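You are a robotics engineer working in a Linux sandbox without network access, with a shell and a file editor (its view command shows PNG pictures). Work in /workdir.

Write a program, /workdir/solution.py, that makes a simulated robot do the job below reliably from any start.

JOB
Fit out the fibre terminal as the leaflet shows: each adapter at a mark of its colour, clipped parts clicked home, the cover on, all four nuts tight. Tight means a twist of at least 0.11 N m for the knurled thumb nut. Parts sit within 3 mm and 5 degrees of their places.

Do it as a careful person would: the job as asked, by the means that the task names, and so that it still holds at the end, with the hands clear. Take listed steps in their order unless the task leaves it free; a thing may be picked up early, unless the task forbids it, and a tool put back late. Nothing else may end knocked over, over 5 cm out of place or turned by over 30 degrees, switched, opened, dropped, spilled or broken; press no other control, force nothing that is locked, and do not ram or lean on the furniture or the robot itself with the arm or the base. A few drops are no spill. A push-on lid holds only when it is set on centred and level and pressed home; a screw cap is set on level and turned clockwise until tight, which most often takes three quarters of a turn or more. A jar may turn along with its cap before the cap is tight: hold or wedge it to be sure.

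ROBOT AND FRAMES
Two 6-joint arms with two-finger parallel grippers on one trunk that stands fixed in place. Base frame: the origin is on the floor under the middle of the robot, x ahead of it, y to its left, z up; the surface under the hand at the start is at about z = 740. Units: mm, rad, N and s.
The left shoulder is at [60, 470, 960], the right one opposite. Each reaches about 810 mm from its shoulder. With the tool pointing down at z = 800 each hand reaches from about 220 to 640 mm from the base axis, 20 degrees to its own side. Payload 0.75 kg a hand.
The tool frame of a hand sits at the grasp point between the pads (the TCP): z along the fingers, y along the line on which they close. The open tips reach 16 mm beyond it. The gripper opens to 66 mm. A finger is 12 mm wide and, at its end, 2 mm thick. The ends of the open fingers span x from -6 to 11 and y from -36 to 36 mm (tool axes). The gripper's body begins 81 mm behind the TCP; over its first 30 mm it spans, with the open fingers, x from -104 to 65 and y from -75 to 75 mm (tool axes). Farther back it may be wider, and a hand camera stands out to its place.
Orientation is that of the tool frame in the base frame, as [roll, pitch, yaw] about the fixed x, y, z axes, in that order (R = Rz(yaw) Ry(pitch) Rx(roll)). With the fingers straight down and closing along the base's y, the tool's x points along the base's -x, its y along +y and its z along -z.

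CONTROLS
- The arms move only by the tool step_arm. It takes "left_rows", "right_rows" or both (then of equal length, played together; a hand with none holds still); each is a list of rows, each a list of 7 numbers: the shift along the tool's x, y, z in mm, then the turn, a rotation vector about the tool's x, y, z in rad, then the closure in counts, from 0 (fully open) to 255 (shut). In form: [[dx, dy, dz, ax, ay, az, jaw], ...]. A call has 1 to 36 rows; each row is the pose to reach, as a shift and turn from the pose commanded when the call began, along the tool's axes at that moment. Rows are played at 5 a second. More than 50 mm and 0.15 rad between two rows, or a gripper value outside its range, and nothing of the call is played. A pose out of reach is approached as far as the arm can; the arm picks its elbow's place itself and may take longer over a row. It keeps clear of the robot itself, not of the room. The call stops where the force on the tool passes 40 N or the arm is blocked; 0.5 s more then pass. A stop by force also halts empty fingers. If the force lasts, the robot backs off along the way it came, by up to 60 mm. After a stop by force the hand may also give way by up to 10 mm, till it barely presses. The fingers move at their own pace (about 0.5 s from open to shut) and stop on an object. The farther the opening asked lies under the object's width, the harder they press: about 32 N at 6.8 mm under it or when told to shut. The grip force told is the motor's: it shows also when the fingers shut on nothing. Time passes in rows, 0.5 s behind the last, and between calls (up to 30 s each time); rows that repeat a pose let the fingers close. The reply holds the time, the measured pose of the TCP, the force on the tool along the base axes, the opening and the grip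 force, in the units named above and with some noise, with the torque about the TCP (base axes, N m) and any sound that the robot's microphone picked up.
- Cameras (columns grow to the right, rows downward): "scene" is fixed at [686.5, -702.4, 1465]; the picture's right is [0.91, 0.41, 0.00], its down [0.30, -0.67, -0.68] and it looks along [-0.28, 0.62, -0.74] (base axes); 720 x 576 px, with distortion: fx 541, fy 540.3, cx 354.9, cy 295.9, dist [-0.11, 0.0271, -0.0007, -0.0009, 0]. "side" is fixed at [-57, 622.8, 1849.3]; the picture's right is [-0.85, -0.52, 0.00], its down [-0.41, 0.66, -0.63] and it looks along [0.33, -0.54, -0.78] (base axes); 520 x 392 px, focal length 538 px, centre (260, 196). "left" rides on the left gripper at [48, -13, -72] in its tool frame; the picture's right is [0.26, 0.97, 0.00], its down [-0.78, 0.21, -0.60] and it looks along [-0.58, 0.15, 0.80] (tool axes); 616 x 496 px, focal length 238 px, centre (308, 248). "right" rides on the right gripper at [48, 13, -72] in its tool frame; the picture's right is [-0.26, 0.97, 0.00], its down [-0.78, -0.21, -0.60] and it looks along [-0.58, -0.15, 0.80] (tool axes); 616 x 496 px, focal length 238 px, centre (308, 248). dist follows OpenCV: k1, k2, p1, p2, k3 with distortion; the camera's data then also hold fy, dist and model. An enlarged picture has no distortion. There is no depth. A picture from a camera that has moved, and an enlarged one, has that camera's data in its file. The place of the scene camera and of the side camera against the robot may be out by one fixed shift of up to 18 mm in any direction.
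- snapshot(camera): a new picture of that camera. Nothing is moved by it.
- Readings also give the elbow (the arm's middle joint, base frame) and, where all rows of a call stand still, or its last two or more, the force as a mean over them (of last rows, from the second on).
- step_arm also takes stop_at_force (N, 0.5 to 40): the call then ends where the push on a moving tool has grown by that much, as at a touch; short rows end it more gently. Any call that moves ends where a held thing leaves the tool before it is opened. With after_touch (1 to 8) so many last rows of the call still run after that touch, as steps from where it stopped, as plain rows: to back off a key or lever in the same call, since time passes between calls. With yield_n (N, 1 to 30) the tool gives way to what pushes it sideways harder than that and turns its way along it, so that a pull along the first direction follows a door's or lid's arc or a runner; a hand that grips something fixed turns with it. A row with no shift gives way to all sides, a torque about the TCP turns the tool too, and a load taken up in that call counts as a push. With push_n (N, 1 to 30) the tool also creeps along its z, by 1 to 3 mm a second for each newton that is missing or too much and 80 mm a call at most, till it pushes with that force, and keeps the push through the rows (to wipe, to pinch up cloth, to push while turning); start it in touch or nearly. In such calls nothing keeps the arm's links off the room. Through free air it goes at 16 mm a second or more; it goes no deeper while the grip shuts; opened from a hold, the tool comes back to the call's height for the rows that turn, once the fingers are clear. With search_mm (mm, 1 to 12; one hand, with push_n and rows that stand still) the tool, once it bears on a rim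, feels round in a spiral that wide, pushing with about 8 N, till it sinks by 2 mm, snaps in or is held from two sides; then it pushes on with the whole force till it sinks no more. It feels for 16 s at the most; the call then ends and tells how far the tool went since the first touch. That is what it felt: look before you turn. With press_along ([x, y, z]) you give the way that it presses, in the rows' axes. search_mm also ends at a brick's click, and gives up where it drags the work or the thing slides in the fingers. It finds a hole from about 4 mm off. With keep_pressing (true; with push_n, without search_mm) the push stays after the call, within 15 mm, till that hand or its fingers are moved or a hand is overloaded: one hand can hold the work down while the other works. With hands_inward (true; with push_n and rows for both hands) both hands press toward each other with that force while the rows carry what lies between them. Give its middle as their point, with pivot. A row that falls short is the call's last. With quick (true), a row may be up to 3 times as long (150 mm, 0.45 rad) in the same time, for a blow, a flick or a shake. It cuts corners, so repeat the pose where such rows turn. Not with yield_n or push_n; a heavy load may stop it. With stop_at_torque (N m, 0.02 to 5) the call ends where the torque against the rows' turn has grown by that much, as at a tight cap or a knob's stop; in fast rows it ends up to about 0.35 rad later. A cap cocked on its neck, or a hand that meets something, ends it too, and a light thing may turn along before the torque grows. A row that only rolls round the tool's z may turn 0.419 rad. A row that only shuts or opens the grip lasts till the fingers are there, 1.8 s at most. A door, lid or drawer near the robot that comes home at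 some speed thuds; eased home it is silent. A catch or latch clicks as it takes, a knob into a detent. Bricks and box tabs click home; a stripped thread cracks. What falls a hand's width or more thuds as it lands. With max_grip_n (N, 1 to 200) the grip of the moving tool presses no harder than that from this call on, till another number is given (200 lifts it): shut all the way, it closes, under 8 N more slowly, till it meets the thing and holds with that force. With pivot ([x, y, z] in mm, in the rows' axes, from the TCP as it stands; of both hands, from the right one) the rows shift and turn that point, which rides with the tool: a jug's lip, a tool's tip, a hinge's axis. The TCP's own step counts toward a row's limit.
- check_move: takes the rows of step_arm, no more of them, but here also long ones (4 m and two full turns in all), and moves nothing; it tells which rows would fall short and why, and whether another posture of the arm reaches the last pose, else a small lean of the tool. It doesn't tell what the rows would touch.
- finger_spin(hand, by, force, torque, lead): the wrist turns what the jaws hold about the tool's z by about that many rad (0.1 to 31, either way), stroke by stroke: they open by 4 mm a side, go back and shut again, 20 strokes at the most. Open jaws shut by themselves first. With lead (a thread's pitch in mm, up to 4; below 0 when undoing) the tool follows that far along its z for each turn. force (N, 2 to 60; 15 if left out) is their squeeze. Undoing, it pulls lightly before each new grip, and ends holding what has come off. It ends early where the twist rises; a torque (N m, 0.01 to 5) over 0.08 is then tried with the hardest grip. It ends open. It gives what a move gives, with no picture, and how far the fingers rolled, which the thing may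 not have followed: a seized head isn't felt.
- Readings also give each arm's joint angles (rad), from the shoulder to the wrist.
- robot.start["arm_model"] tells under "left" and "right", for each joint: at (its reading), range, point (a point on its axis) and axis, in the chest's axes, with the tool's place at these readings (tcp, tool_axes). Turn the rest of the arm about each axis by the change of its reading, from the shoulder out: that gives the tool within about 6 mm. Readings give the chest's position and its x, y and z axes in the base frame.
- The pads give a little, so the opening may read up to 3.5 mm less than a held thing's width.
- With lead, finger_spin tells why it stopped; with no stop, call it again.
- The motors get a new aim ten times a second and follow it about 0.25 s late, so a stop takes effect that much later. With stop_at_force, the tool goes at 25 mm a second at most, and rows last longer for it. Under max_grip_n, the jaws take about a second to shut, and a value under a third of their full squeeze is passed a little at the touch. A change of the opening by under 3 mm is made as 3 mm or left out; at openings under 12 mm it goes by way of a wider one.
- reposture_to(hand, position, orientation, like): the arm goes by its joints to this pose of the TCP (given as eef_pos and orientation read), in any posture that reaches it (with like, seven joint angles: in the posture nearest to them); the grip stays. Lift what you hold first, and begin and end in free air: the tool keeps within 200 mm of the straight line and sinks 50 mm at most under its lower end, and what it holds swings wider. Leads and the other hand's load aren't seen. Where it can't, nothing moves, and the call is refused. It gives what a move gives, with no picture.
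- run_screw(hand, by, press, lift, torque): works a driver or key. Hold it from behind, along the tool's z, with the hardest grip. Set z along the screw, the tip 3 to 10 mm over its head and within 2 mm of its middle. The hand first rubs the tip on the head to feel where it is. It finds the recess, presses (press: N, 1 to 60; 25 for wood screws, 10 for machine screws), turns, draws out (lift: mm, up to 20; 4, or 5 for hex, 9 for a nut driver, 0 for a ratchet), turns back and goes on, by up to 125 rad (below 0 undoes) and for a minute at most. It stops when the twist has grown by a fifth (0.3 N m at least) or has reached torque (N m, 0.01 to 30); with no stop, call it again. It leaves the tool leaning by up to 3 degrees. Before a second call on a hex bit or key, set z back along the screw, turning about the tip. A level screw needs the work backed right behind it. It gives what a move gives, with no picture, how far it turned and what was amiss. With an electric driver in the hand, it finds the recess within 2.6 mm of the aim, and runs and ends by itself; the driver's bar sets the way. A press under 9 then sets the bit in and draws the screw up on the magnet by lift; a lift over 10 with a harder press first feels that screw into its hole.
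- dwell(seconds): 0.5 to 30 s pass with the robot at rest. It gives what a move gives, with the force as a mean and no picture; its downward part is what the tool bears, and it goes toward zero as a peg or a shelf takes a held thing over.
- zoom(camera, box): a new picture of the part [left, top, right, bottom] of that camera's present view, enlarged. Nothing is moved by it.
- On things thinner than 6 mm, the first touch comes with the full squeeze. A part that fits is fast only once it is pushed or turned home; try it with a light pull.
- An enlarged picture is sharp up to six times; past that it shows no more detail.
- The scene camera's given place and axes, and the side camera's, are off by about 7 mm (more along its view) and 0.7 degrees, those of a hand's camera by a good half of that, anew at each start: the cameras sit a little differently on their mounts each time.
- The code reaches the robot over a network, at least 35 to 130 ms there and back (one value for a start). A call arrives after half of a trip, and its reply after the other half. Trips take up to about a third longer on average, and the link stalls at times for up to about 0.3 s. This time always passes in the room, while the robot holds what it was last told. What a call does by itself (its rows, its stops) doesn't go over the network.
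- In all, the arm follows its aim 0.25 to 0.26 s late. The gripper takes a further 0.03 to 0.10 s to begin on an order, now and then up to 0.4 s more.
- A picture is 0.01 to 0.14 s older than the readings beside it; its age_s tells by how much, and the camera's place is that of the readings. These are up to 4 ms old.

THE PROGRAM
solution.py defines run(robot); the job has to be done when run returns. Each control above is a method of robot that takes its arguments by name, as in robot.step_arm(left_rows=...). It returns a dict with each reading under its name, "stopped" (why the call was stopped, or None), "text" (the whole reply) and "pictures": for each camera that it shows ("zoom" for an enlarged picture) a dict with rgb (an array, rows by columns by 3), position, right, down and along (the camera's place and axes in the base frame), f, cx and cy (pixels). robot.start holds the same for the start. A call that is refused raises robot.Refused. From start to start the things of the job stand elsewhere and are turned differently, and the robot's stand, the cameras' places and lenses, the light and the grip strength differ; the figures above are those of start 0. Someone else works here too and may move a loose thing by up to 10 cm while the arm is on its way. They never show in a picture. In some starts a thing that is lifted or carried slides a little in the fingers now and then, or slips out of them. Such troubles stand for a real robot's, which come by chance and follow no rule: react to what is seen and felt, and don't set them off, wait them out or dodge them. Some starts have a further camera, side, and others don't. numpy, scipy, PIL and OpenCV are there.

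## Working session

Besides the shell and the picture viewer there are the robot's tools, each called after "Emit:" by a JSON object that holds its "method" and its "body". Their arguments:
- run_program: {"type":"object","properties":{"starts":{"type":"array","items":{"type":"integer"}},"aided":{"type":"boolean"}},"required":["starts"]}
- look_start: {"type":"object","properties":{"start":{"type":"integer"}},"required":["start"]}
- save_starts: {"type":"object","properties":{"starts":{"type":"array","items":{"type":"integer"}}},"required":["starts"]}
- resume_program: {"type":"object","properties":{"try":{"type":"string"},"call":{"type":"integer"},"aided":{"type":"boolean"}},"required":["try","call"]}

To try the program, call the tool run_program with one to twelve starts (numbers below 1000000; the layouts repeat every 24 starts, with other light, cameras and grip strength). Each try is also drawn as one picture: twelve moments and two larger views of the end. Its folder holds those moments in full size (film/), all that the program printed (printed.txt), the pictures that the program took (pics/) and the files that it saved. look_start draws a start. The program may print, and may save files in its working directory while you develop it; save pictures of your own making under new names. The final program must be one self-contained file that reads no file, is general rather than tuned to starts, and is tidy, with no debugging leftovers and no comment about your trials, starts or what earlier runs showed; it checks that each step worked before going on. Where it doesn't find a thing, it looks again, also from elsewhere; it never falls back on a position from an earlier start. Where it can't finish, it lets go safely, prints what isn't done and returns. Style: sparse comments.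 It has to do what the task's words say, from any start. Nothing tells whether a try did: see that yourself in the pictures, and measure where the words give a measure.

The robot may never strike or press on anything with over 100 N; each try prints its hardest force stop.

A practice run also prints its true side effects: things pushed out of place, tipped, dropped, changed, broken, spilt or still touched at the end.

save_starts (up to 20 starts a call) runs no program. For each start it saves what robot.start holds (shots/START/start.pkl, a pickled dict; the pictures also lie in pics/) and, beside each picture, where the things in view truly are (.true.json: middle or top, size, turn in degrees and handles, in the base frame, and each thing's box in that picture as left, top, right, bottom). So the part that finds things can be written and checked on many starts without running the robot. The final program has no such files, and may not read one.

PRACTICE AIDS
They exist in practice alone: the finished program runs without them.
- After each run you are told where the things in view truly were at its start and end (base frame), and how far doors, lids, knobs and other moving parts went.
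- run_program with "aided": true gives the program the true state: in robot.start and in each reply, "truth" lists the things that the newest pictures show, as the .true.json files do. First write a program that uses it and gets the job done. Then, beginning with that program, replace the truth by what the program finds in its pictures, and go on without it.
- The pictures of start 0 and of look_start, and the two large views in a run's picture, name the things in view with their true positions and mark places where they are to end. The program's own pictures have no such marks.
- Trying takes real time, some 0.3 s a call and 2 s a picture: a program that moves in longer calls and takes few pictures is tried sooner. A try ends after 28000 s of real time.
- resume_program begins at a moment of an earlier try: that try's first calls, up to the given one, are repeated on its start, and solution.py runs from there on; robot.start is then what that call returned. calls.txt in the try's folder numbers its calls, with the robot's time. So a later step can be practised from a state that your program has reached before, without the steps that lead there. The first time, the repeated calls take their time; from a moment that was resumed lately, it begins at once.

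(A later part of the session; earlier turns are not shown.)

```bash
cd /workdir; grep -n "^# ------" solution.py; awk '/^# -+ kinematics/{exit} {print}' solution.py
```

```text
84:# ---------------------------------------------------------------- shapes
197:# ---------------------------------------------------------------- the terminal's parts, origins in the middle of their feet
263:# ---------------------------------------------------------------- edge fitting
456:# ---------------------------------------------------------------- kinematics
523:# ---------------------------------------------------------------- arms
726:# ---------------------------------------------------------------- hand cameras
891:# ---------------------------------------------------------------- the bench
1025:# ---------------------------------------------------------------- planning grips and moves
1330:# ---------------------------------------------------------------- moving about, picking up and setting down
1535:# ---------------------------------------------------------------- spotting things on the table
1702:# ---------------------------------------------------------------- calibrating and surveying
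1981:# ---------------------------------------------------------------- seating parts
2127:# ---------------------------------------------------------------- nuts
2219:# ---------------------------------------------------------------- the job
"""Fits out the fibre terminal in the leaflet's order, guided by edge models of its parts in the hand cameras."""
from itertools import product

import cv2
import numpy as np
from scipy.spatial.transform import Rotation

cv2.setNumThreads(1)

PI = np.pi
X, Y, Z = np.eye(3)
norm = np.linalg.norm
inv = np.linalg.inv
rad = np.radians
CHANCE = np.random.default_rng(0)


def rot(v):
    return cv2.Rodrigues(np.asarray(v, float))[0]


def rotvec(R):
    return Rotation.from_matrix(R).as_rotvec()


def pose(p=(0, 0, 0), R=None):
    T = np.eye(4)
    T[:3, 3] = p
    if R is not None:
        T[:3, :3] = R
    return T


def poses(p, R):
    T = np.zeros(np.broadcast_shapes(p.shape[:-1], R.shape[:-2]) + (4, 4))
    T[..., :3, :3], T[..., :3, 3], T[..., 3, 3] = R, p, 1
    return T


def flat(x, y, z=0.0, yaw=0.0):
    return pose((x, y, z), rot(Z * yaw))


def turned(axis, angle):
    return pose(R=rot(np.asarray(axis) * angle))


def apply(T, P):
    return np.asarray(P, float) @ T[:3, :3].T + T[:3, 3]


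def nudge(T, d):
    """T shifted and turned by the six numbers d, along its own axes."""
    return T @ pose(d[:3], rot(d[3:]))


def gap(A, B):
    """The six numbers that nudge A into B."""
    D = inv(A) @ B
    return np.r_[D[:3, 3], rotvec(D[:3, :3])]


def shifted(T, d):
    return pose(T[:3, 3] + d, T[:3, :3])


def wrap(a, period=2 * PI):
    return (a + period / 2) % period - period / 2


def heading(v):
    return np.arctan2(v[1], v[0])


def unit(v):
    v = np.asarray(v, float)
    return v / np.maximum(norm(v, axis=-1, keepdims=True), 1e-9)


def angle_between(a, b):
    return float(np.arccos(np.clip(unit(a) @ unit(b), -1, 1)))


# ---------------------------------------------------------------- shapes

WHITE, MAT, BLUE, GREEN, YELLOW, RED, ORANGE, BLACK, SLATE, STEEL, HOLE, GLASS, FINGER, MARK, UNKNOWN = range(15)
ALBEDO = np.array([(205, 200, 185), (125, 125, 125), (55, 90, 165), (55, 130, 65), (215, 180, 45), (165, 50, 45),
                   (215, 110, 50), (42, 42, 44), (68, 68, 70), (140, 140, 140), (16, 16, 16), (125, 135, 138),
                   (25, 25, 25), (60, 110, 115), (150, 150, 145)], np.float32)
HUES = (BLUE, GREEN, YELLOW, RED, ORANGE)
VIVID, VAGUE = np.isin(np.arange(15), HUES), np.isin(np.arange(15), (STEEL, GLASS))


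class Shape:
    """Boxes (x0, x1, y0, y1, z0, z1, material) and upright cylinders (x, y, radius, z0, z1, material)."""

    def __init__(self, boxes=(), cyls=()):
        b = np.array(boxes, float).reshape(-1, 7)
        self.lo, self.hi = np.minimum(b[:, 0:6:2], b[:, 1:6:2]), np.maximum(b[:, 0:6:2], b[:, 1:6:2])
        self.cyl = np.array(cyls, float).reshape(-1, 6)
        self.material = np.r_[b[:, 6], self.cyl[:, 5]].astype(int)
        c = self.cyl
        lo = np.vstack([self.lo, np.c_[c[:, :2] - c[:, 2:3], c[:, 3]]]).min(0)
        hi = np.vstack([self.hi, np.c_[c[:, :2] + c[:, 2:3], c[:, 4]]]).max(0)
        self.centre, self.size = (lo + hi) / 2, hi - lo
        self.corners = np.array([[x, y, z] for x in (lo[0], hi[0]) for y in (lo[1], hi[1]) for z in (lo[2], hi[2])])

    def cast(self, eye, rays):
        """Where rays from the eye first hit: ray parameter, surface normal and material."""
        n = len(rays)
        rows = np.arange(n)
        rays = np.where(np.abs(rays) < 1e-7, 1e-7, rays)
        best, normal, material = np.full(n, np.inf), np.zeros((n, 3)), np.full(n, UNKNOWN)
        if len(self.lo):
            near, far = [], []
            for k in range(3):
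                a, b = (self.lo[:, k] - eye[k]) / rays[:, k:k + 1], (self.hi[:, k] - eye[k]) / rays[:, k:k + 1]
                near.append(np.minimum(a, b))
                far.append(np.maximum(a, b))
            t = np.maximum(np.maximum(near[0], near[1]), near[2])
            t[(t > np.minimum(np.minimum(far[0], far[1]), far[2])) | (t < 0)] = np.inf
            i = t.argmin(1)
            best, material = t[rows, i], self.material[i]
            axis = np.argmax([m[rows, i] for m in near], 0)
            normal[rows, axis] = -np.sign(rays[rows, axis])
        if len(self.cyl):
            c = self.cyl
            o = eye[:2] - c[:, :2]
            a = (rays[:, :2] ** 2).sum(1)[:, None]
            b = rays[:, :2] @ o.T
            disc = b * b - a * ((o * o).sum(1) - c[:, 2] ** 2)
            root = np.sqrt(np.maximum(disc, 0))
            z0, z1 = (c[:, 3] - eye[2]) / rays[:, 2:], (c[:, 4] - eye[2]) / rays[:, 2:]
            side, cap = (-b - root) / a, np.minimum(z0, z1)
            t = np.maximum(side, cap)
            t[(disc < 0) | (t > np.minimum((-b + root) / a, np.maximum(z0, z1))) | (t < 0)] = np.inf
            i = t.argmin(1)
            hit = t[rows, i] < best
            i, r = i[hit], rows[hit]
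            best[hit], material[hit] = t[r, i], self.material[len(self.lo) + i]
            radial = np.c_[(o[i] + rays[hit, :2] * best[hit, None]) / c[i, 2:3], np.zeros(len(i))]
            normal[hit] = np.where((cap[r, i] > side[r, i])[:, None], -np.sign(rays[hit, 2:]) * Z, radial)
        return best, normal, np.where(np.isfinite(best), material, UNKNOWN)

    def outline(self, eye, spacing):
        """Points on the edges that face the eye, their tangents, and the solid that each lies on."""
        points, tangents, owner = [], [], []

        def along(length):
            count = int(round(length / spacing))
            return (np.arange(count) + 0.5) / max(count, 1)

        for i, (lo, hi) in enumerate(zip(self.lo, self.hi)):
            for k in range(3):
                s = along(hi[k] - lo[k]) if hi[k] - lo[k] > 0.9 else ()
                a, b = (k + 1) % 3, (k + 2) % 3
                for pa, seen_a in ((lo[a], eye[a] < lo[a]), (hi[a], eye[a] > hi[a])):
                    for pb, seen_b in ((lo[b], eye[b] < lo[b]), (hi[b], eye[b] > hi[b])):
                        decal = (hi[a] - lo[a] < 0.1 and not seen_a) or (hi[b] - lo[b] < 0.1 and not seen_b)
                        if len(s) and (seen_a or seen_b) and not decal:
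                            p = np.empty((len(s), 3))
                            p[:, k], p[:, a], p[:, b] = lo[k] + s * (hi[k] - lo[k]), pa, pb
                            points.append(p)
                            tangents.append(np.tile(np.eye(3)[k], (len(s), 1)))
                            owner += [i] * len(s)
        for i, (x, y, r, z0, z1, _) in enumerate(self.cyl, len(self.lo)):
            a = along(2 * PI * r) * 2 * PI
            for z in (z0, z1) if z1 - z0 > 0.1 else (z1 if eye[2] > z1 else z0,):
                points.append(np.c_[x + r * np.cos(a), y + r * np.sin(a), np.full(len(a), z)])
                tangents.append(np.c_[-np.sin(a), np.cos(a), np.zeros(len(a))])
                owner += [i] * len(a)
            away = np.hypot(eye[0] - x, eye[1] - y)
            s = along(z1 - z0)
            for side in (-1, 1) if away > 1.5 * r and z1 - z0 > 0.9 else ():
                a = np.arctan2(eye[1] - y, eye[0] - x) + side * np.arccos(r / away)
                points.append(np.c_[np.full(len(s), x + r * np.cos(a)), np.full(len(s), y + r * np.sin(a)),
                                    z0 + s * (z1 - z0)])
                tangents.append(np.tile(Z, (len(s), 1)))
                owner += [i] * len(s)
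        return np.vstack(points), np.vstack(tangents), np.array(owner, int)


def cast_all(things, eye, rays):
    best, normal, material = np.full(len(rays), np.inf), np.zeros((len(rays), 3)), np.full(len(rays), UNKNOWN)
    dirs = unit(rays)
    for shape, T in things:
        to = apply(T, shape.centre) - eye
        near = np.flatnonzero(to @ to - (dirs @ to) ** 2 < shape.size @ shape.size / 4 + 1)
        if len(near):
            t, n, m = shape.cast(apply(inv(T), eye), rays[near] @ T[:3, :3])
            hit = t < best[near]
            i = near[hit]
            best[i], normal[i], material[i] = t[hit], n[hit] @ T[:3, :3].T, m[hit]
    return best, normal, material


# ---------------------------------------------------------------- the terminal's parts, origins in the middle of their feet

SLOTS = [29 * (k - 2.5) for k in range(6)]
NOTCHES, POSTS, PINS = (-72, -42), (-70, -26), (1, 87)
CLAMP_STUDS, COVER_STUDS = (-83, -31), (-111, 111)
MARK_Y = -53.5


def both(rows, axis=0):
    """Boxes together with their mirror images."""
    return rows + [r[:2 * axis] + (-r[2 * axis], -r[2 * axis + 1]) + r[2 * axis + 2:] for r in rows]


def painted(rows, material):
    return [r + (material,) for r in rows]


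def shell_shape():
    boxes = both([(97, 100, -68, 68, 0, 22), (100, 111, -7.5, 7.5, 0, 20)])
    boxes += [(-100, 100, -68, 68, 0, 4), (-100, 100, 65, 68, 0, 7.1), (-100, 100, -68, -59, 0, 11.3),
              (-100, -79.85, 65, 68, 0, 22), (-64.15, -49.85, 65, 68, 0, 22), (-34.15, 100, 65, 68, 0, 22),
              (-91, -23, 31, 45, 0, 12), (14.8, 77.2, -38.2, -36.15, 0, 9.8), (14.8, 77.2, -21.85, -19.8, 0, 9.8),
              (14.8, 16.85, -38.2, -19.8, 0, 9.8), (75.15, 77.2, -38.2, -19.8, 0, 9.8)]
    for a, b in zip([None] + SLOTS, SLOTS + [None]):
        for half, y0, y1, top in ((6.85, -68, -65.85, 22), (6.85, -61.15, -59, 22), (10.75, -65.85, -61.15, 19)):
            boxes.append((-100 if a is None else a + half, 100 if b is None else b - half, y0, y1, 0, top))
    marks = [(x - 6, x + 6, MARK_Y - 4, MARK_Y + 4, 4, 4.05, MARK) for x in SLOTS]
    white = ([(x, 0, 7.5, 0, 35) for x in COVER_STUDS] + [(x, -10, 5, 0, 15.5) for x in POSTS]
             + [(x, -10, 3.35, 18.25, 18.3) for x in POSTS] + [(x, 20, 6, 0, 15.65) for x in PINS]
             + [(x, 20, 2.45, 15.65, 25.65) for x in PINS])
    steel = [(x, 0, 2.5, 35, 47.3) for x in COVER_STUDS] + [(x, 38, 2.5, 12, 25.9) for x in CLAMP_STUDS]
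    return Shape(painted(boxes, WHITE) + marks, painted(white, WHITE) + painted(steel, STEEL))


def adapter_shape(colour, rounding):
    """Rounded edges make it look thinner than it is."""
    ports = both(both([(0.75, 5.45, 12.5, 13.65, 2.45, 7.6, WHITE)]), 1)
    return Shape([(-x, x, -y, y, rounding, 10 - rounding, colour) for x, y in ((6.4, 13.4), (10.4, 1.45))] + ports)


def deck_shape():
    frame = both([(2.85, 35.15, 12.15, 14.15, 0, 8.4), (5.7, 32.3, 11.3, 12.2, 0, 3.9)], 1)
    frame += [(x, x + 2, -14.15, 14.15, 0, 8.4) for x in (2.85, 33.15)]
    boxes = [(-49.9, 49.9, -26.9, 26.9, 0, 3.6)] + both([(-49.9, 49.9, 24, 26.9, 0, 10.45)], 1) + both(frame)
    return Shape(painted(boxes, SLATE), [(x, 0, 2.85, 3.6, 3.65, STEEL) for x in (-43, 43)])


def cover_shape(handle_colour):
    handle = [(-32, 32, -8, 8, 18, 31.6), (-30.5, 30.5, -6.5, 6.5, 33.3, 33.35)]
    return Shape(painted(handle, handle_colour) + both([(99.1, 120, -9, 9, 12.7, 18, WHITE)]),
                 [(x, 0, 3.1, 18, 18.05, HOLE) for x in COVER_STUDS])


HERE = np.eye(4)
SHELL, DECK, COVER, SHADED_COVER = shell_shape(), deck_shape(), cover_shape(WHITE), cover_shape(STEEL)
SPOOL = Shape(cyls=[(0, 0, 19.4, 14.4, 16.8, YELLOW), (0, 0, 15.65, 0, 14.4, YELLOW), (0, 0, 5.2, 16.8, 16.85, HOLE)])
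NUT = Shape(cyls=[(0, 0, 9.13, 3.8, 13.7, BLACK), (0, 0, 6.2, 0, 3.8, BLACK), (0, 0, 2.8, 13.7, 13.75, HOLE)])
CLAMP = Shape([(-33.8, 33.8, -6.85, 6.85, 0, 7.6, RED)], [(x, 0, 3.05, 7.6, 7.65, HOLE) for x in (-26, 26)])
GROMMET = Shape(painted(both([(-10.45, 10.45, 2.5, 5.45, 0, 15)], 1) + [(-7.3, 7.3, -2.5, 2.5, 1.2, 15)], BLACK))
HOLDER = Shape(painted([(-13, 13, -11, 11, 0, 10.6)]
                       + [(-13, 13, y - 0.8, y + 0.8, 10.6, 14.7) for y in np.arange(-3, 4) * 3.4], ORANGE))
SPLITTER = Shape([(-27.3, 27.3, -5.35, 5.35, 0.3, 14.4, STEEL)] + both([(24, 28, -6, 6, 1, 13.6, SLATE)]))
NEAR_SPLITTER = Shape([(-27.4, 27.4, -5.5, 5.5, 0.5, 14.5, STEEL), (-26.6, 26.6, -4.8, 4.8, 14.5, 14.9, GLASS)]
                      + both([(24, 27.8, -5.8, 5.8, 0.6, 13.6, STEEL)]))


# ---------------------------------------------------------------- edge fitting

class View:
    """A picture with its lens; points are given in the camera's frame."""

    def __init__(self, picture):
        self.rgb = np.ascontiguousarray(picture["rgb"][..., :3])
        self.f = float(picture["f"])
        self.c = np.array([picture["cx"], picture["cy"]], float) - 0.5
        self.size = np.array(self.rgb.shape[1::-1])
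        self.log = cv2.GaussianBlur(np.log(self.rgb.astype(np.float32) + 12), (0, 0), 0.8)
        self.blind = np.zeros(self.rgb.shape[:2], bool)
        self.slopes = {}

    def slope(self, blur):
        """The gradients of the picture blurred by about so many pixels."""
        blur = 1.15 ** round(np.log(blur) / np.log(1.15))
        if blur not in self.slopes:
            soft = cv2.GaussianBlur(self.log, (0, 0), blur)
            self.slopes[blur] = [cv2.Sobel(soft, cv2.CV_32F, *k, scale=blur / 4) * ~self.blind[..., None]
                                 for k in ((1, 0), (0, 1))]
        return self.slopes[blur]

    def project(self, P):
        return P[..., :2] / np.maximum(P[..., 2:], 1.0) * self.f + self.c

    def rays(self, uv):
        uv = np.asarray(uv, float)
        return np.concatenate([(uv - self.c) / self.f, np.ones(uv.shape[:-1] + (1,))], -1)

    def shows(self, uv, margin=2):
        inside = ((uv >= margin) & (uv < self.size - 1 - margin)).all(-1)
        i = np.clip(np.round(uv), 0, self.size - 1).astype(int)
        return inside & ~self.blind[i[..., 1], i[..., 0]]

    def sample(self, uv):
        return cv2.remap(self.log, uv.astype(np.float32), None, cv2.INTER_LINEAR, borderMode=cv2.BORDER_REPLICATE)


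class Edges:
    """The edges of some things (shape, pose) that a view should show when their common frame stands at T.

    Other things hide them or lie behind them; floor is the table's pose in that frame."""

    def __init__(self, view, things, T, others=(), floor=None, up=Z, pixels=5.0):
        self.view = view
        eye, R = inv(T)[:3, 3], T[:3, :3]
        P, D, owner = [], [], []
        for k, (shape, at) in enumerate(things):
            depth = max(apply(T @ at, shape.centre)[2], 90)
            p, d, o = shape.outline(apply(inv(at), eye), max(pixels * depth / view.f, 0.35))
            P.append(apply(at, p))
            D.append(d @ at[:3, :3].T)
            owner.append(o + 1000 * k)
        P, D, owner = np.vstack(P), np.vstack(D), np.concatenate(owner)
        C = apply(T, P)
        uv = view.project(C)
        along = (view.project(apply(T, P + 0.1 * D)) - uv) * C[:, 2:] / view.f / 0.1
        keep = (C[:, 2] > 20) & view.shows(uv) & (norm(along, axis=1) > 0.3)
        every = list(things) + list(others)
        keep[keep] = (1 - cast_all(every, eye, P[keep] - eye)[0]) * C[keep, 2] < 0.4
        P, D, C, uv, owner, along = P[keep], D[keep], C[keep], uv[keep], owner[keep], unit(along[keep])
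        normal = np.c_[-along[:, 1], along[:, 0]]
        step = np.maximum(0.3 * view.f / C[:, 2:], 0.9)
        sides = []
        for sign in (-1, 1):
            rays = view.rays(uv + sign * step * normal) @ R
            t, n, m = cast_all(every, eye, rays)
            if floor is not None:
                on = ~np.isfinite(t)
                t[on] = (floor[:3, 3] - eye) @ floor[:3, 2] / (rays[on] @ floor[:3, 2])
                n[on], m[on] = floor[:3, 2], MAT
            sides.append((np.minimum(t, 1e4), n, m, np.log(ALBEDO[m] * (0.72 + 0.28 * (n @ up))[:, None] + 12)))
        (t0, n0, m0, c0), (t1, n1, m1, c1) = sides
        folded, stepped = (n0 * n1).sum(1) < 0.6, np.abs(t0 - t1) > 2.5 + 3 * step[:, 0] * C[:, 2] / view.f
        keep = ((m0 != m1) | folded | stepped) & (m0 != FINGER) & (m1 != FINGER)
        change = c1 - c0
        change -= 0.85 * change.mean(1, keepdims=True) * ((m0 != m1) & (VIVID[m0] | VIVID[m1]))[:, None]
        self.sure = ((m0 != m1) & ~VAGUE[m0] & ~VAGUE[m1] & (norm(change, axis=1) > 0.45))[keep]
        self.P, self.D, self.owner, self.change = P[keep], D[keep], owner[keep], change[keep]
        self.weight = np.where(self.sure, 1.0, 0.5)

    def geometry(self, T):
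        """Pixels, normals in the picture, and how the pixels move along these with a nudge of T."""
        v, R = self.view, T[:3, :3]
        C = apply(T, self.P)
        uv = v.project(C)
        along = unit(v.project(C + 0.1 * self.D @ R.T) - uv)
        n = np.c_[-along[:, 1], along[:, 0]]
        g = (np.c_[n, -(n * C[:, :2]).sum(1) / C[:, 2]] * v.f / C[:, 2:]) @ R
        return uv, n, np.c_[g, np.cross(self.P, g)], v.f / C[:, 2]

    def strength(self, step):
        """How well steps of colour (points, offsets, 3) agree with the expected ones, 0 to 1."""
        want = np.where(norm(self.change, axis=1, keepdims=True) > 0.05, unit(self.change), 0)
        signed, size = (step * want[:, None]).sum(-1), norm(step, axis=-1)
        g = np.where(self.sure[:, None], np.maximum(signed, 0), 0.7 * size + 0.3 * signed)
        return g / (g + np.where(self.sure, 0.10, 0.06)[:, None])

    def search(self, T, reach):
        """Candidates for each edge point, as offsets along its normal within reach (mm), with their strengths."""
        uv, n, J, scale = self.geometry(T)
        half = int(np.clip(np.ceil(reach * np.median(scale)), 3, 40))
        offsets = np.arange(-half - 2, half + 3)
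        line = uv[:, None] + offsets[None, :, None] * n[:, None]
        across = np.c_[n[:, 1], -n[:, 0]][:, None] * 1.3
        colour = (self.view.sample(line) + self.view.sample(line + across) + self.view.sample(line - across)) / 3
        s = self.strength(colour[:, 2:] - colour[:, :-2])
        mid, before, after = s[:, 1:-1], s[:, :-2], s[:, 2:]
        peak = np.where((mid >= before) & (mid > after) & (mid > 0.2) & self.view.shows(line[:, 2:-2], 1), mid, 0)
        fine = offsets[2:-2] + np.clip(0.5 * (before - after) / np.minimum(before - 2 * mid + after, -1e-6), -0.5, 0.5)
        top = np.argsort(-peak, 1)[:, :4]
        return np.take_along_axis(fine, top, 1), np.take_along_axis(peak, top, 1), J, scale


class Fit:
    def __init__(self, T, support=0.0, count=0, info=None):
        self.T, self.support, self.count = T, support, count
        self.info = np.zeros((6, 6)) if info is None else info


def spread(shift, turn):
    """The information matrix of a pose that is known to so many mm and degrees."""
    return np.diag(1 / np.r_[np.broadcast_to(shift, 3), rad(np.broadcast_to(turn, 3))] ** 2)


def refine(edges, T, prior, info, reaches=(2.0, 0.8)):
    """Pulls the edges onto the pictures' own, against a prior pose with that information."""
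    edges = [e for e in edges if len(e.P) > 3]
    if not edges:
        return Fit(T)
    weight = np.concatenate([e.weight for e in edges])
    share = 1 / (1 + len(weight) / 60)
    for reach in reaches:
        offset, power, J, scale = (np.concatenate(part) for part in zip(*(e.search(T, reach) for e in edges)))
        noise = np.hypot(0.35, 0.1 * scale)
        d, off_prior, rows = np.zeros(6), gap(prior, T), np.arange(len(J))
        for width in np.geomspace(0.6 * reach, 0.2 * reach, 7):
            miss = offset - (J @ d)[:, None]
            belief = power ** 2 * np.exp(-0.5 * (miss / np.maximum(width * scale, 1.5 * noise)[:, None]) ** 2)
            best = belief.argmax(1)
            w = weight * belief[rows, best] / (belief[rows, best] + 0.15) / noise ** 2 * share
            H = J.T @ (J * w[:, None])
            d = d + np.linalg.solve(H + info, J.T @ (w * miss[rows, best]) - info @ (off_prior + d))
        T = nudge(T, d)
    met = (power * np.exp(-0.5 * ((offset - (J @ d)[:, None]) / (2 * noise[:, None])) ** 2)).max(1)
    fit = Fit(T, float(np.minimum(met / 0.5, 1) @ weight / weight.sum()), len(weight), H)
    return fit


def scan(edges, poses, blur):
    """How well the edges agree with their picture, blurred by so many pixels, at each of many poses."""
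    view = edges.view
    pick = np.linspace(0, len(edges.P) - 1, min(len(edges.P), 260)).astype(int)
    P, D = edges.P[pick], edges.D[pick]
    sure, weight, change = edges.sure[pick], edges.weight[pick], edges.change[pick]
    want = np.where(norm(change, axis=1, keepdims=True) > 0.05, unit(change), 0).astype(np.float32)
    gx, gy = view.slope(blur)
    scores = []
    for k in range(0, len(poses), 1500):
        Ts = np.asarray(poses[k:k + 1500], np.float32)
        Rt = Ts[:, :3, :3].transpose(0, 2, 1)
        C = P.astype(np.float32) @ Rt + Ts[:, None, :3, 3]
        uv = view.project(C).astype(np.float32)
        t = D.astype(np.float32) @ Rt
        t = t[..., :2] - C[..., :2] / C[..., 2:] * t[..., 2:]
        t /= norm(t, axis=-1, keepdims=True) + 1e-6
        step = (cv2.remap(gy, uv, None, cv2.INTER_LINEAR) * t[..., :1]
                - cv2.remap(gx, uv, None, cv2.INTER_LINEAR) * t[..., 1:])
        signed = np.einsum("pnk,nk->pn", step, want)
        g = np.where(sure, np.maximum(signed, 0), 0.7 * np.sqrt(np.einsum("pnk,pnk->pn", step, step)) + 0.3 * signed)
        scores.append((g / (g + np.where(sure, 0.15, 0.08))) @ weight / weight.sum())
    return np.concatenate(scores)


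def hunt(edges_at, T, middle, stages, count=1200):
    """Random search round T in stages of spreads (mm, degrees, share of the distance) and blur (mm)."""
    rng = np.random.default_rng(0)
    for shift, turn, depth, blur in stages:
        edges = edges_at(T)
        if len(edges.P) < 8:
            break
        sight = middle - inv(T)[:3, 3]
        for share in (1.0, 0.5):
            R = Rotation.from_rotvec(rng.normal(size=(count, 3)) * rad(turn) * share).as_matrix()
            moves = np.tile(HERE, (count + 1, 1, 1))
            moves[1:, :3, :3] = R
            moves[1:, :3, 3] = middle - R @ middle + share * (rng.normal(size=(count, 3)) * shift
                                                             + rng.normal(size=(count, 1)) * depth * sight)
            T = (T @ moves)[scan(edges, T @ moves, max(blur * edges.view.f / norm(sight), 0.8)).argmax()]
    return T
```

```bash
cd /workdir; sed -n '726,890p;1535,1860p' solution.py
```

```text
# ---------------------------------------------------------------- hand cameras

class Sight(View):
    """A hand camera's picture, with the fingers masked."""

    def __init__(self, arm, picture):
        super().__init__(picture)
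        self.motors = arm.chain.ik(camera_pose(picture) @ inv(arm.told_mount))
        self.opening = arm.opening
        self.place(arm)

    def place(self, arm):
        self.tool = arm.chain.fk(self.motors + arm.offset)
        self.camera = self.tool @ arm.mount
        self.eye = self.camera[:3, 3]
        blind = np.zeros(self.rgb.shape[:2], np.uint8)
        for side in (-1, 1):
            for levels in ((TIP, -45), (-45, -55, -65, -75, -85)):
                C = apply(inv(arm.mount), finger(self.opening, side, levels, 0.5))
                cv2.fillConvexPoly(blind, cv2.convexHull(self.project(C[C[:, 2] > 5]).astype(np.int32)), 1)
        self.blind, self.slopes = cv2.dilate(blind, np.ones((3, 3))) > 0, {}

    def pixels(self, P):
        return self.project(apply(inv(self.camera), P))

    def ground(self, uv, z):
        rays = self.rays(uv) @ self.camera[:3, :3].T
        return self.eye + rays * (z - self.eye[2]) / np.minimum(rays[..., 2:], -1e-3)


def snapshot(arm):
    return Sight(arm, arm.robot.snapshot(camera=arm.name)["pictures"][arm.name])


def close_up(arm, point, radius):
    """An enlarged picture of a ball round a point, or None where that is out of view."""
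    C, size = apply(inv(arm.tool @ arm.mount), point), arm.frame
    middle = C[:2] / max(C[2], 1) * arm.focal + size / 2
    if (middle < 0).any() or (middle > size).any():
        return None
    half = np.clip(radius * arm.focal * norm(C) / C[2] ** 2 / size[1], 1 / 12, 0.5) * size
    middle = np.clip(middle, half, size - half)
    box = np.r_[np.ceil(middle - half), np.floor(middle + half)].astype(int).tolist()
    return Sight(arm, arm.robot.zoom(camera=arm.name, box=box)["pictures"]["zoom"])


def viewpoint(arm, point, distance, R, ahead=0.1):
    """The tool pose with orientation R whose camera sees the point clear of the fingers."""
    return pose(point - R @ (arm.mount[:3, 3] + distance * unit([-ahead, -0.003 * arm.mount[1, 3], 1])), R)


def leaning(yaw, tilt=0.0, towards=0.0):
    """Tool orientation: turned by yaw from the start's, the fingers then swung out of the vertical towards a heading."""
    return rot(np.array([np.sin(towards), -np.cos(towards), 0]) * tilt) @ rot(Z * yaw) @ DOWN


def shell_candidates(view, table):
    """Poses suggested by pale patches of the shell's size."""
    light = cv2.GaussianBlur(view.rgb.astype(np.float32), (0, 0), 1.2)[..., :2].mean(2)
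    grid = np.stack(np.meshgrid(*map(np.arange, view.size)), -1)
    P = view.ground(grid, table + 14)
    bench = (np.abs(P[..., 0] - 430) < 260) & (np.abs(P[..., 1]) < 480) & ~view.blind
    found = []
    for ratio in (1.3, 1.18, 1.45) if bench.sum() > 2000 else ():
        pale = (light > ratio * np.median(light[bench])) & bench
        pale = cv2.morphologyEx(pale.astype(np.uint8), cv2.MORPH_CLOSE, np.ones((5, 5)))
        count, labels = cv2.connectedComponents(cv2.morphologyEx(pale, cv2.MORPH_OPEN, np.ones((9, 9))))
        for k in range(1, count):
            middle, (a, b), turn = cv2.minAreaRect(P[labels == k, :2].astype(np.float32))
            if 160 < max(a, b) < 275 and 100 < min(a, b) < 185:
                W = flat(*middle, table, rad(turn) + (b > a) * PI / 2)
                if all(norm(W[:3, 3] - V[:3, 3]) > 8 for V in found):
                    found += [W, W @ turned(Z, PI)]
    return found


def shells_round(view, W, things, others):
    """The likeliest poses of a shell that may have been pushed away from W and turned any way."""
    steps, guesses = np.arange(-120, 121, 5), []
    dx, dy, yaw = combos(steps, steps, np.arange(-3, 4) * PI / 42)
    for middle in [W @ turned(Z, k * PI / 6) for k in range(12)]:
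        edges = Edges(view, things, inv(view.camera) @ middle, others, floor=HERE)
        tried = middle @ poses(np.c_[dx, dy, 0 * dx], about(2, yaw))
        score = scan(edges, inv(view.camera) @ tried, 2.0) if len(edges.P) > 20 else 0 * dx
        guesses.append((score.max(), tried[score.argmax()]))
    return [T for _, T in sorted(guesses, key=lambda guess: -guess[0])[:3]]


def fit_shell(view, W, things=((SHELL, HERE),), others=(), widths=(2.5, 6, 12)):
    """The best fit of the shell round a guess, searching ever wider until one is convincing."""
    edges = lambda T: Edges(view, things, T, others, floor=HERE)
    start = inv(view.camera) @ W
    best = Fit(start)
    for width in widths:
        T = hunt(edges, start, SHELL.centre, ((width, 2, 0.025, 2.2),), int(500 * width))
        T = hunt(edges, T, SHELL.centre, ((2, 1.5, 0.02, 1.8), (1.2, 1, 0.01, 1.2)))
        best = max(best, refine([edges(T)], T, T, spread(20, 5), (3, 1.5, 0.8)), key=lambda fit: fit.support)
        if best.support > 0.77:
            break
    return best


class FingerEdges(Edges):
    """The outlines of the fingers' ends, for a tool at T in the camera's frame."""

    def __init__(self, view, T):
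        self.view, P, D = view, [], []
        for side in (-1, 1):
            corners = finger(view.opening, side, (TIP, -15))
            ring = cv2.convexHull(view.project(apply(T, corners)).astype(np.float32), returnPoints=False)[:, 0]
            for i, j in zip(ring, np.roll(ring, -1)):
                if min(i, j) < 4 and i ^ j in (1, 2, 4):
                    s = np.linspace(0.1, 0.9, int(norm(corners[j] - corners[i]) / 1.2) + 1)
                    P.append(corners[i] + s[:, None] * (corners[j] - corners[i]))
                    D.append(np.tile(unit(corners[j] - corners[i]), (len(s), 1)))
        self.P, self.D = np.vstack(P), np.vstack(D)
        self.change, self.weight = -np.ones_like(self.P), np.ones(len(self.P))
        self.sure = self.weight > 0


def fit_fingers(arm, sight):
    """Where the tool lies in its camera's frame."""
    view = View(dict(rgb=sight.rgb, f=sight.f, cx=sight.c[0] + 0.5, cy=sight.c[1] + 0.5))
    view.opening, told = sight.opening, inv(arm.told_mount)
    stages = ((4, 0, 0.05, 2.5), (1.5, 0, 0.02, 1.0), (0.5, 0, 0.01, 0.4))
    T = hunt(lambda T: FingerEdges(view, T), told, Z * TIP, stages)
    return refine([FingerEdges(view, T)], T, told, spread(8, 0.4), (1.5, 0.8, 0.5))


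def adjoint(T):
    """Maps a nudge of a frame to the same motion as a nudge of the frame at T in it."""
    R, p = T[:3, :3], T[:3, 3]
    return np.block([[R.T, R.T @ np.cross(p, np.eye(3))], [np.zeros((3, 3)), R.T]])


def calibrate(arms, W):
    """Joint offsets and camera mounts that best explain the arms' sightings of the shell; returns its pose."""
    play = np.diag(np.r_[0.15, 0.15, 0.15, rad([0.12, 0.12, 0.08])] ** 2)
    root = lambda covariance: np.linalg.cholesky(inv(covariance)).T
    rows = []
    for k, arm in enumerate(arms):
        for motors, T, info in arm.sightings:
            A = np.eye(6) if motors is None else adjoint(arm.mount @ T)
            rows.append((k, motors, T, root(inv(info + spread(20, 5)) + A @ play @ A.T)))
    sigma = np.r_[100, 100, 2, 1, np.tile(np.r_[rad([1, 0.5, 0.5, 3, 1, 3]), 4, 4, 6, rad([0.4, 0.4, 0.4])], len(arms))]
    W = flat(W[0, 3], W[1, 3], TABLE, heading(W[:, 0]))

    def misses(x):
        shell, own = W @ flat(*x[:4]), x[4:].reshape(-1, 2, 6)
        to_camera = [inv(nudge(arm.told_mount, d[1])) for arm, d in zip(arms, own)]
        return np.array([L @ gap(T, to_camera[k] if motors is None else
                                 to_camera[k] @ inv(arms[k].chain.fk(motors + own[k, 0])) @ shell)
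                         for k, motors, T, L in rows])

    x = np.r_[np.zeros(4), np.ravel([(arm.offset, gap(arm.told_mount, arm.mount)) for arm in arms])]
    for scale in (40, 20, 8, 4, 4):
        miss = misses(x)
        trust = 1 / np.sqrt(1 + (norm(miss, axis=1, keepdims=True) / scale) ** 2)
        J = np.array([((misses(x + d) - miss) * trust).ravel() for d in np.diag(sigma) * 1e-4]).T / 1e-4
        x = x - sigma * np.linalg.solve(J.T @ J + np.eye(len(x)), J.T @ (miss * trust).ravel() + x / sigma)
    for arm, (offset, mount) in zip(arms, x[4:].reshape(-1, 2, 6)):
        arm.offset, arm.mount = offset, nudge(arm.told_mount, mount)
    return W @ flat(*x[:4]), norm(misses(x), axis=1)


# ---------------------------------------------------------------- spotting things on the table

LEAFLET = Shape([(0, 300, -215, 215, -1, 0, WHITE)])
LEAFLET_SLOPE = turned(Y, -rad(60))


def fit_leaflet(view, W):
    """The pose of the middle of the leaflet's foot, somewhere behind the shell, and how well it fits."""
    best = flat(W[0, 3] + 230, W[1, 3], TABLE)
    for reach, blur in ((1.0, 2.5), (0.15, 1.0)):
        edges = Edges(view, [(LEAFLET, LEAFLET_SLOPE)], inv(view.camera) @ best, floor=HERE)
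        dx, dy, yaw = combos(*(np.linspace(-r, r, n) * reach for r, n in ((110, 45), (160, 33), (0.3, 25))))
        tried = best @ poses(np.c_[dx, dy, 0 * dx], about(2, yaw))
        score = scan(edges, inv(view.camera) @ tried, blur) if len(edges.P) > 20 else 0 * dx
        best = tried[score.argmax()]
    return best, score.max()


def patches(view):
    """For each material, masks of the pixels that may show it; the view's scale is in pixels per mm."""
    light, scale = view.log.mean(2), view.scale
    tint = view.log - light[..., None]
    tint = tint - np.median(tint[norm(tint, axis=2) < np.percentile(norm(tint, axis=2), 60)], axis=0)
    hues = np.log(ALBEDO[list(HUES)] + 12)
    likeness = unit(tint) @ unit(hues - hues.mean(1, keepdims=True)).T
    vivid = norm(tint, axis=2) > 0.16
    found = {hue: [vivid & (likeness.argmax(2) == k) & (likeness.max(2) > 0.9)] for k, hue in enumerate(HUES)}
    square = lambda mm: np.ones((int(mm * scale) | 1,) * 2, np.uint8)
    dark = cv2.morphologyEx(light, cv2.MORPH_BLACKHAT, square(34)) * ~vivid
    broad = cv2.morphologyEx(light, cv2.MORPH_BLACKHAT, square(75)) * ~vivid
    pale = cv2.morphologyEx(light, cv2.MORPH_TOPHAT, square(26)) * ~vivid
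    busy = norm(np.concatenate(view.slope(1.0), 2), axis=2) > 0.16
    found.update({BLACK: [dark > 0.33, dark > 0.6], SLATE: [broad > 0.3, broad > 0.55], WHITE: [pale > 0.12],
                  STEEL: [pale > 0.1, (pale > 0.1) | (dark > 0.35) | (busy & ~vivid)]})
    close = lambda mask, mm: cv2.morphologyEx(mask.astype(np.uint8), cv2.MORPH_CLOSE, disc(int(mm * scale) + 1))
    return {key: [close(mask, {YELLOW: 6, STEEL: 3.5}.get(key, 3)) for mask in masks] for key, masks in found.items()}


def spot(view, kind, rests, open_ground):
    """Fits of a kind of part, lying in one of the given ways, to the patches of its material."""
    guesses, scale, step = [], view.scale, max(int(2.2 * view.scale), 1)
    for mask, R in product(view.masks[kind.shape.material[0]], rests):
        rest, size = kind.resting(R, 0, 0), np.abs(R) @ (kind.shape.size if kind is not cover else (64, 16, 60))
        half, symmetric = size[:2].min() / 2, kind.round and abs(R[2, 2]) > 0.9
        depth = cv2.distanceTransform(mask, cv2.DIST_L2, 3)[::step, ::step] / scale
        count, labels = cv2.connectedComponents((depth > 0.55 * half).astype(np.uint8))
        for k in range(1, count):
            seeds = view.ground(np.argwhere(labels == k)[:, ::-1] * step, TABLE + 0.55 * size[2])
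            seeds = seeds[open_ground(seeds)]
            if (not len(seeds) or depth[labels == k].max() > 1.3 * half + 0.6 * size[2] + 3
                    or norm(np.ptp(seeds, axis=0)) < 0.5 * (size[:2].max() - 2 * half) - 3):
                continue
            seeds, best = seeds[::len(seeds) // 150 + 1] * [1, 1, 0], (0, None, None)
            for yaw in yaws_of(kind, R)[:1 if symmetric else None]:
                T = flat(*seeds.mean(0), yaw) @ rest
                edges = Edges(view, [(kind.shape, HERE)], inv(view.camera) @ T, floor=inv(T) @ pose(Z * TABLE),
                              up=T[2, :3], pixels=6 + kind.radius / 8)
                yaws = yaw + np.linspace(-PI, PI, 1 if symmetric else 3 + int(kind.radius / 12), endpoint=False) / 12
                tried = (poses(seeds[:, None], about(2, yaws)[None]) @ rest).reshape(-1, 4, 4)
                score = scan(edges, inv(view.camera) @ tried, 1.3 * scale) if len(edges.P) > 10 else np.zeros(len(tried))
                best = max(best, (score.max(), tried[score.argmax()], mask), key=lambda guess: guess[0])
            if best[0] > 0.27 and filled(view, kind, best[1], mask) > 0.5:
                guesses.append(best)
    fits = []
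    for _, T, mask in sorted(guesses, key=lambda guess: -guess[0])[:2 * kind.count + 2]:
        if all(fit.support < 0.9 or norm(apply(T, kind.bulk.centre) - apply(fit.world, kind.bulk.centre)) > 4 for fit in fits):
            fit = fit_thing(view, kind.shape, T, view.known, ON_TABLE, [((1.2, 1.2, 0.3), (0.1, 0.1, 3), 0.004, 1.0)], (2, 1, 0.6))
            fit.support *= min(filled(view, kind, fit.world, mask) / 0.8, 1)
            fits.append(fit)
    return fits


def filled(view, kind, T, mask):
    """The share of a part's outline in the picture that the mask fills."""
    ring = cv2.convexHull(view.pixels(apply(T, np.vstack(solids(kind.shape)))).astype(np.float32))[:, 0]
    uv = np.stack(combos(*np.linspace(ring.min(0), ring.max(0), 24).T), -1)
    uv = uv[np.isfinite(cast_all([(kind.shape, T)], view.eye, view.rays(uv) @ view.camera[:3, :3].T)[0])]
    seen = np.round(uv[view.shows(uv)]).astype(int)
    return mask[seen[:, 1], seen[:, 0]].mean() if len(seen) > 0.6 * len(uv) else 0.0


def rests_of(kind, fallen):
    """The ways in which a part may lie: as laid out, or after a fall."""
    usual = {grommet: ON_SIDE[:1], splitter: [np.eye(3), ON_SIDE[0]]}.get(kind, [np.eye(3)])
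    if not fallen or kind in (deck, cover):
        return usual
    sides = [rot(X * (PI / 2 - kind.lean))] + ([] if kind.round or kind.radius > 20 else [rot(Y * PI / 2)])
    return [np.eye(3)] + sides + ([] if kind.alike else [rot(X * PI)])


def yaws_of(kind, R):
    return np.arange(6 if kind.alike or abs(R[2, 2]) > 0.9 else 12) * PI / 6


def fit_lying(view, kind, T, rests, others):
    """The best fit of a part that lies on the table in one of the given ways, about where T has it."""
    middle, along = apply(T, kind.bulk.centre), lambda R: heading(R[:3, int(abs(R[2, 0]) > 0.7)])
    starts = [T] + [kind.resting(rot(Z * (along(T) - along(R))) @ R, *middle[:2]) for R in rests]
    stages = (((5, 5, 0.3), (0.1, 0.1, 9), 0.002, 1.8),) + NEARBY
    return max((fit_thing(view, kind.shape, start, others, ON_TABLE, stages) for start in starts), key=lambda fit: fit.support)


def strays(view, kind, region):
    """Pixels in a region's largest patches of a part's colour that the known things do not explain."""
    material, scale = BLACK if kind is splitter else kind.shape.material[0], view.scale
    alike = {BLUE: [MARK], GREEN: [MARK], BLACK: [HOLE, STEEL], SLATE: [BLACK, HOLE, STEEL]}.get(material, []) + [material]
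    uv = np.stack(np.meshgrid(*(np.arange(0, n, 3) for n in view.size)), -1)
    shown = cast_all(view.known, view.eye, view.rays(uv).reshape(-1, 3) @ view.camera[:3, :3].T)[2].reshape(uv.shape[:2])
    explained = cv2.dilate((np.isin(shown, alike) | view.blind[::3, ::3]).astype(np.uint8), disc(int(0.6 * scale) + 1))
    novel = (view.masks[material][0][::3, ::3] > explained) * region(view.ground(uv, TABLE + 12))
    if kind.shape.material[0] == BLACK:  # shadows are not as dark
        light = view.log.mean(2)[::3, ::3]
        novel = novel * np.clip((np.median(light) - light - 0.36) / 0.3, 0, 1)
    density, found = cv2.GaussianBlur(novel.astype(np.float32), (0, 0), 0.13 * kind.radius * scale), []
    while len(found) < 3 and density.max() > (0.04 if kind is splitter else 0.2):
        found.append(uv.reshape(-1, 2)[density.argmax()])
        density[norm(uv - found[-1], axis=2) < 1.2 * kind.radius * scale] = 0
    return found


def fit_tumbled(view, kind, middle, likely, others):
    """The best fit of a part that may lie in any way about that middle, most likely with the given orientation."""
    turns = [rot(CHANCE.normal(size=3) * 0.15) @ rot(Z * yaw) @ R for R in rests_of(kind, True) for yaw in yaws_of(kind, R)]
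    wide = (1 + kind.radius / 6 * (X + Y), 11, 0.008, 1.4 + kind.radius / 40)
    fits = []
    for R in [likely] * 4 + turns:
        start = pose(middle - R @ kind.shape.centre, R)
        fits.append(fit_thing(view, kind.shape, start, (), spread((25, 25, 5), 25), (wide,) + ANYHOW[1], enough=0))
    return best_of(view, kind, [fit.world for fit in sorted(fits, key=lambda fit: -fit.support)[:4]], others)


def best_of(view, kind, guesses, others):
    """The best fit from these poses, without favouring those that hide most of the part."""
    fits = [fit_thing(view, kind.shape, T, others, *ANYHOW) for T in guesses]
    most = max(fit.count for fit in fits)
    for fit in fits:
        fit.support *= min(fit.count / (0.7 * most + 10), 1) * (apply(fit.world, kind.shape.centre)[2] > TABLE)
    return max(fits, key=lambda fit: fit.support)


def fit_leaning_cover(view, region):
    """The best fit of the cover, tilted or lying on the shell, with its handle on any pale patch; or None."""
    step = int(3.5 * view.scale) + 1
    depth = cv2.distanceTransform(view.masks[WHITE][0], cv2.DIST_L2, 3)[::step, ::step] / view.scale
    uv = np.argwhere(depth > 4.5)[:, ::-1] * step
    handles = np.vstack([view.ground(uv, TABLE + height) for height in (36, 48, 60, 72)])
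    handles, guesses = handles[region(handles)], []
    for yaw in np.arange(36) * PI / 36 if len(handles) else ():
        some = handles[CHANCE.integers(len(handles), size=6000)] + CHANCE.normal(size=(6000, 3)) * (1.5, 1.5, 4)
        R = Rotation.from_rotvec(CHANCE.normal(size=(6000, 3)) * (0.2, 0.1, 0.03)).as_matrix()
        tried = poses(some, rot(Z * yaw) @ R) @ pose(-Z * 31)
        middle = flat(*view.ground(view.size / 2, TABLE), yaw)
        edges = Edges(view, [(COVER, HERE)], inv(view.camera) @ middle, floor=HERE, pixels=3)
        score = scan(edges, inv(view.camera) @ tried, 2.2 * view.scale)
        guesses.append((score.max(), tried[score.argmax()]))
    guesses = [T for _, T in sorted(guesses, key=lambda guess: -guess[0])[:8]]
    return best_of(view, cover, guesses, view.known) if guesses else None


def overlap(a, b):
    """Whether the middle of either part lies within the other."""
    def within(point, part):
        off = np.abs((point - part.middle) * [1, 1, 0] @ part.T[:3, :3])
        return (off < part.kind.bulk.size / 2 + 2).all()
    return within(a.middle, b) or within(b.middle, a)


# ---------------------------------------------------------------- calibrating and surveying

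COARSE, FINE = ((280, 450, 620), 300), ((240, 365, 535, 660), 400)


class Surveyor(Bench):
    """Finds the shell, calibrates both arms on it, and then finds everything else."""

    def outlook(self, arms, point, distance, yaws=np.arange(12) * PI / 6, tilts=(0, 12, 24, 36, 48), towards=None):
        """The arm and tool pose that see a point most easily from that distance, or None."""
        relief, best = self.relief(), (np.inf, None)
        for arm in arms:
            out = heading(point - arm.chain.shoulder)
            ways = out + np.array([0, 0.7, -0.7, PI]) if towards is None else [towards]
            yaw, tilt, way = combos(yaws, rad(tilts), ways)
            tools = np.array([viewpoint(arm, point, distance, leaning(*a)) for a in zip(yaw, tilt, way)])
            cost = strain(arm, tools) + (tilt / 0.45) ** 2 + 0.05 * norm(arm.chain.ik(tools) - arm.q, axis=1)
            cost[relief.clearance(tools, OPEN) < 12] = np.inf
            if cost.min() < best[0]:
                best = cost.min(), (arm, tools[cost.argmin()])
        return best[1]

    def veiled(self):
        """How much of the shell's usual support is left under the cover."""
        covers = [self.held] + self.seated()
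        return 0.68 if any(part and part.kind is cover for part in covers) else 1.0

    def fitted_out(self):
        """The shell and what sits firmly in it, and the things in it that only hide these."""
        inside = [(site.kind.shape, site.at) for site in self.sites if site.done]
        return [(SHELL, HERE)] + [t for t in inside if t[0] is not HOLDER], [t for t in inside if t[0] is HOLDER]

    def find_shell(self, arms, guesses=()):
        """Looks over the bench until the shell shows; returns the arm, its view and the fit."""
        def candidates(view, middle):
            yield from shell_candidates(view, TABLE) + list(guesses)
            if best[0] < enough:
                yield from shells_round(view, middle, *self.fitted_out())

        best, enough = (0.62 * self.veiled(), None), (0.72 if guesses else 0.76) * self.veiled()
        for dx, dy in ((0, 0), (0, 120), (0, -120), (90, 60), (-90, -60), (-90, 200), (90, -200)):
            found = self.outlook(arms, self.W[:3, 3] + (dx, dy, 0), 340, yaws=(0, 0.5, -0.5))
            if found is not None and best[0] < enough:
                self.travel(*found, jaw=OPEN)
                view = snapshot(self.hand)
                for W in candidates(view, shifted(self.W, (dx, dy, 0))):
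                    fit = fit_shell(view, W, *self.fitted_out(), widths=(2.5, 6))
                    if fit.count > 150 and fit.support > best[0]:
                        best = fit.support, (self.hand, view, fit)
        if best[1] is None:
            raise Trouble("the shell is nowhere to be seen")
        return best[1]

    def varied_poses(self, arm, count, rng):
        """Tool poses that see the shell from postures as different as possible, the nearest first."""
        tools = np.array([viewpoint(arm, self.W[:3, 3], rng.uniform(215, 330),
                                    leaning(rng.uniform(-PI, PI), rng.uniform(0, 0.6), rng.uniform(-PI, PI)))
                          for _ in range(2500)])
        tools = tools[(strain(arm, tools) < 2.5) & (self.relief().clearance(tools, OPEN) > 15)]
        q = arm.chain.ik(tools) * [2, 2, 1.5, 1, 1, 0.5]
        chosen = [norm(q - arm.q * [2, 2, 1.5, 1, 1, 0.5], axis=1).argmin()]
        while len(chosen) < count:
            chosen.append(norm(q[:, None] - q[chosen], axis=2).min(1).argmax())
        order = chosen[:1]
        while len(order) < len(set(chosen)):
            order.append(min(set(chosen) - set(order), key=lambda k: norm(q[k] - q[order[-1]])))
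        return tools[order]

    def calibrate_arm(self, arm, rng):
        """Calibrates the arm on the shell; returns how blue its marks are in each good view."""
        marks = []
        for tool in self.varied_poses(arm, 8, rng):
            self.travel(arm, tool, jaw=OPEN)
            view = snapshot(arm)
            fit = fit_shell(view, self.W)
            for W in shell_candidates(view, TABLE):
                if fit.support < 0.72 and W[:3, 0] @ self.W[:3, 0] > 0.9:
                    fit = fit_shell(view, W, widths=(2.5, 6))
            if fit.support > 0.72:
                marks.append(blueness_of_marks(view, fit.T))
                arm.sightings.append((view.motors, fit.T, fit.info))
                fingers = fit_fingers(arm, view)
                if fingers.support > 0.9 and sum(seen[0] is None for seen in arm.sightings) < 3:
                    arm.sightings.append((None, fingers.T, fingers.info))
                self.shell.T, _ = calibrate(self.arms, self.W)
        return marks

    def get_bearings(self):
        """Calibrates both arms on the shell and reads the colours of its marks."""
        rng = np.random.default_rng(0)
        self.shell.T = flat(420, -70, TABLE)
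        self.set_ground(flat(560, 0), 2000, 75)
        for _ in range(3):
            arm, view, fit = self.find_shell(self.arms[:1])
            for each in self.arms:
                each.sightings = [(view.motors, fit.T, fit.info)] if each is arm else []
            self.shell.T, _ = calibrate(self.arms, view.camera @ fit.T)
            self.set_ground(flat(self.W[0, 3] + 160, 0), 2000, 60)
            marks = [self.calibrate_arm(arm, rng) for arm in self.arms]
            self.shell.T, misses = calibrate(self.arms, self.W)
            if min(map(len, marks)) >= 5 and np.mean(misses < 7) > 0.8:
                return adapters_for(np.array(marks[0] + marks[1]))
        raise Trouble("the arms could not be calibrated on the shell")

    def set_ground(self, leaflet, width, unknown):
        """Charts the platform and the leaflet, with a margin of height for things not yet found."""
        x, y = np.meshgrid(*(np.arange(n) + c for n, c in zip(MAP_SIZE[::-1], MAP_CORNER)), indexing="ij")
        local = apply(inv(leaflet), np.stack([x, y, 0 * x], -1))
        slope = np.clip(1.75 * (local[..., 0] + 8), 0, 280) * (np.abs(local[..., 1]) < width / 2)
        self.ground[:] = TABLE + np.maximum(slope, unknown)
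        self.ground[:PLATFORM_X] = PLATFORM_TOP + unknown / 3

    def find_leaflet(self):
        for dy in (0, 90, -90):
            found = self.outlook(self.arms, self.W[:3, 3] + (220, dy, 0), 400, yaws=(0,))
            if found is not None:
                self.travel(*found, jaw=OPEN)
                leaflet, score = fit_leaflet(snapshot(found[0]), self.W)
                if score > 0.4:
                    return leaflet, 470
        return flat(self.W[0, 3] + 190, self.W[1, 3]), 2000

    def overlook(self, point, distance, field=0.34):
        """An enlarged picture of the bench round a point, with its patches, or None where no hand gets there."""
        found = self.outlook(self.arms, point, distance, yaws=(0, 0.3, -0.3))
        found = found or self.outlook(self.arms, point, distance - 70)
        if found is None:
            return None
        self.travel(*found, jaw=OPEN)
        view = close_up(self.hand, point, field * distance)
        view.scale, view.known = view.f / norm(point - view.eye), self.around(point, within=200)
        view.masks = patches(view)
        return view

    def outside_shell(self, part):
        return shell_distance(apply(part.T, part.kind.hull), self.W[None, :2, 3], heading(self.W[:, :1])).min() > 0.3

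    def lying(self, view, kinds, fallen=False):
        """Parts of these kinds that lie on the table in a view and are not known yet, each with its support."""
        known = self.relief().fine

        def open_ground(P):
            sight = P[:, None] + (view.eye - P)[:, None] * np.linspace(0, 0.6, 12)[:, None]
            hidden = (look_up(known, sight) > np.maximum(sight[..., 2], self.ground.min()) + 1).any(1)
            return ~hidden & (P[:, 0] > 195) & (P[:, 0] < 780) & (np.abs(P[:, 1]) < 620)

        found = [(fit.support, Part(kind, levelled(kind, fit.world))) for kind in kinds
                 for fit in spot(view, kind, rests_of(kind, fallen), open_ground)]
        return [(support, part) for support, part in found if support > 0.45 and self.outside_shell(part)
                and not any(overlap(part, other) for other in self.loose)]

    def second_looks(self, found, fallen=False):
        """The best of these finds, the doubtful ones fitted again in pictures of their own."""
        results = []
        for support, part in sorted(found, key=lambda c: -c[0]):
            kind = part.kind
            if any(other.kind is kind and overlap(part, other) for _, other in results) or len(results) > 3:
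                continue
            view = close_up(self.hand, part.middle, kind.radius + 14) if support < 0.9 else None
```

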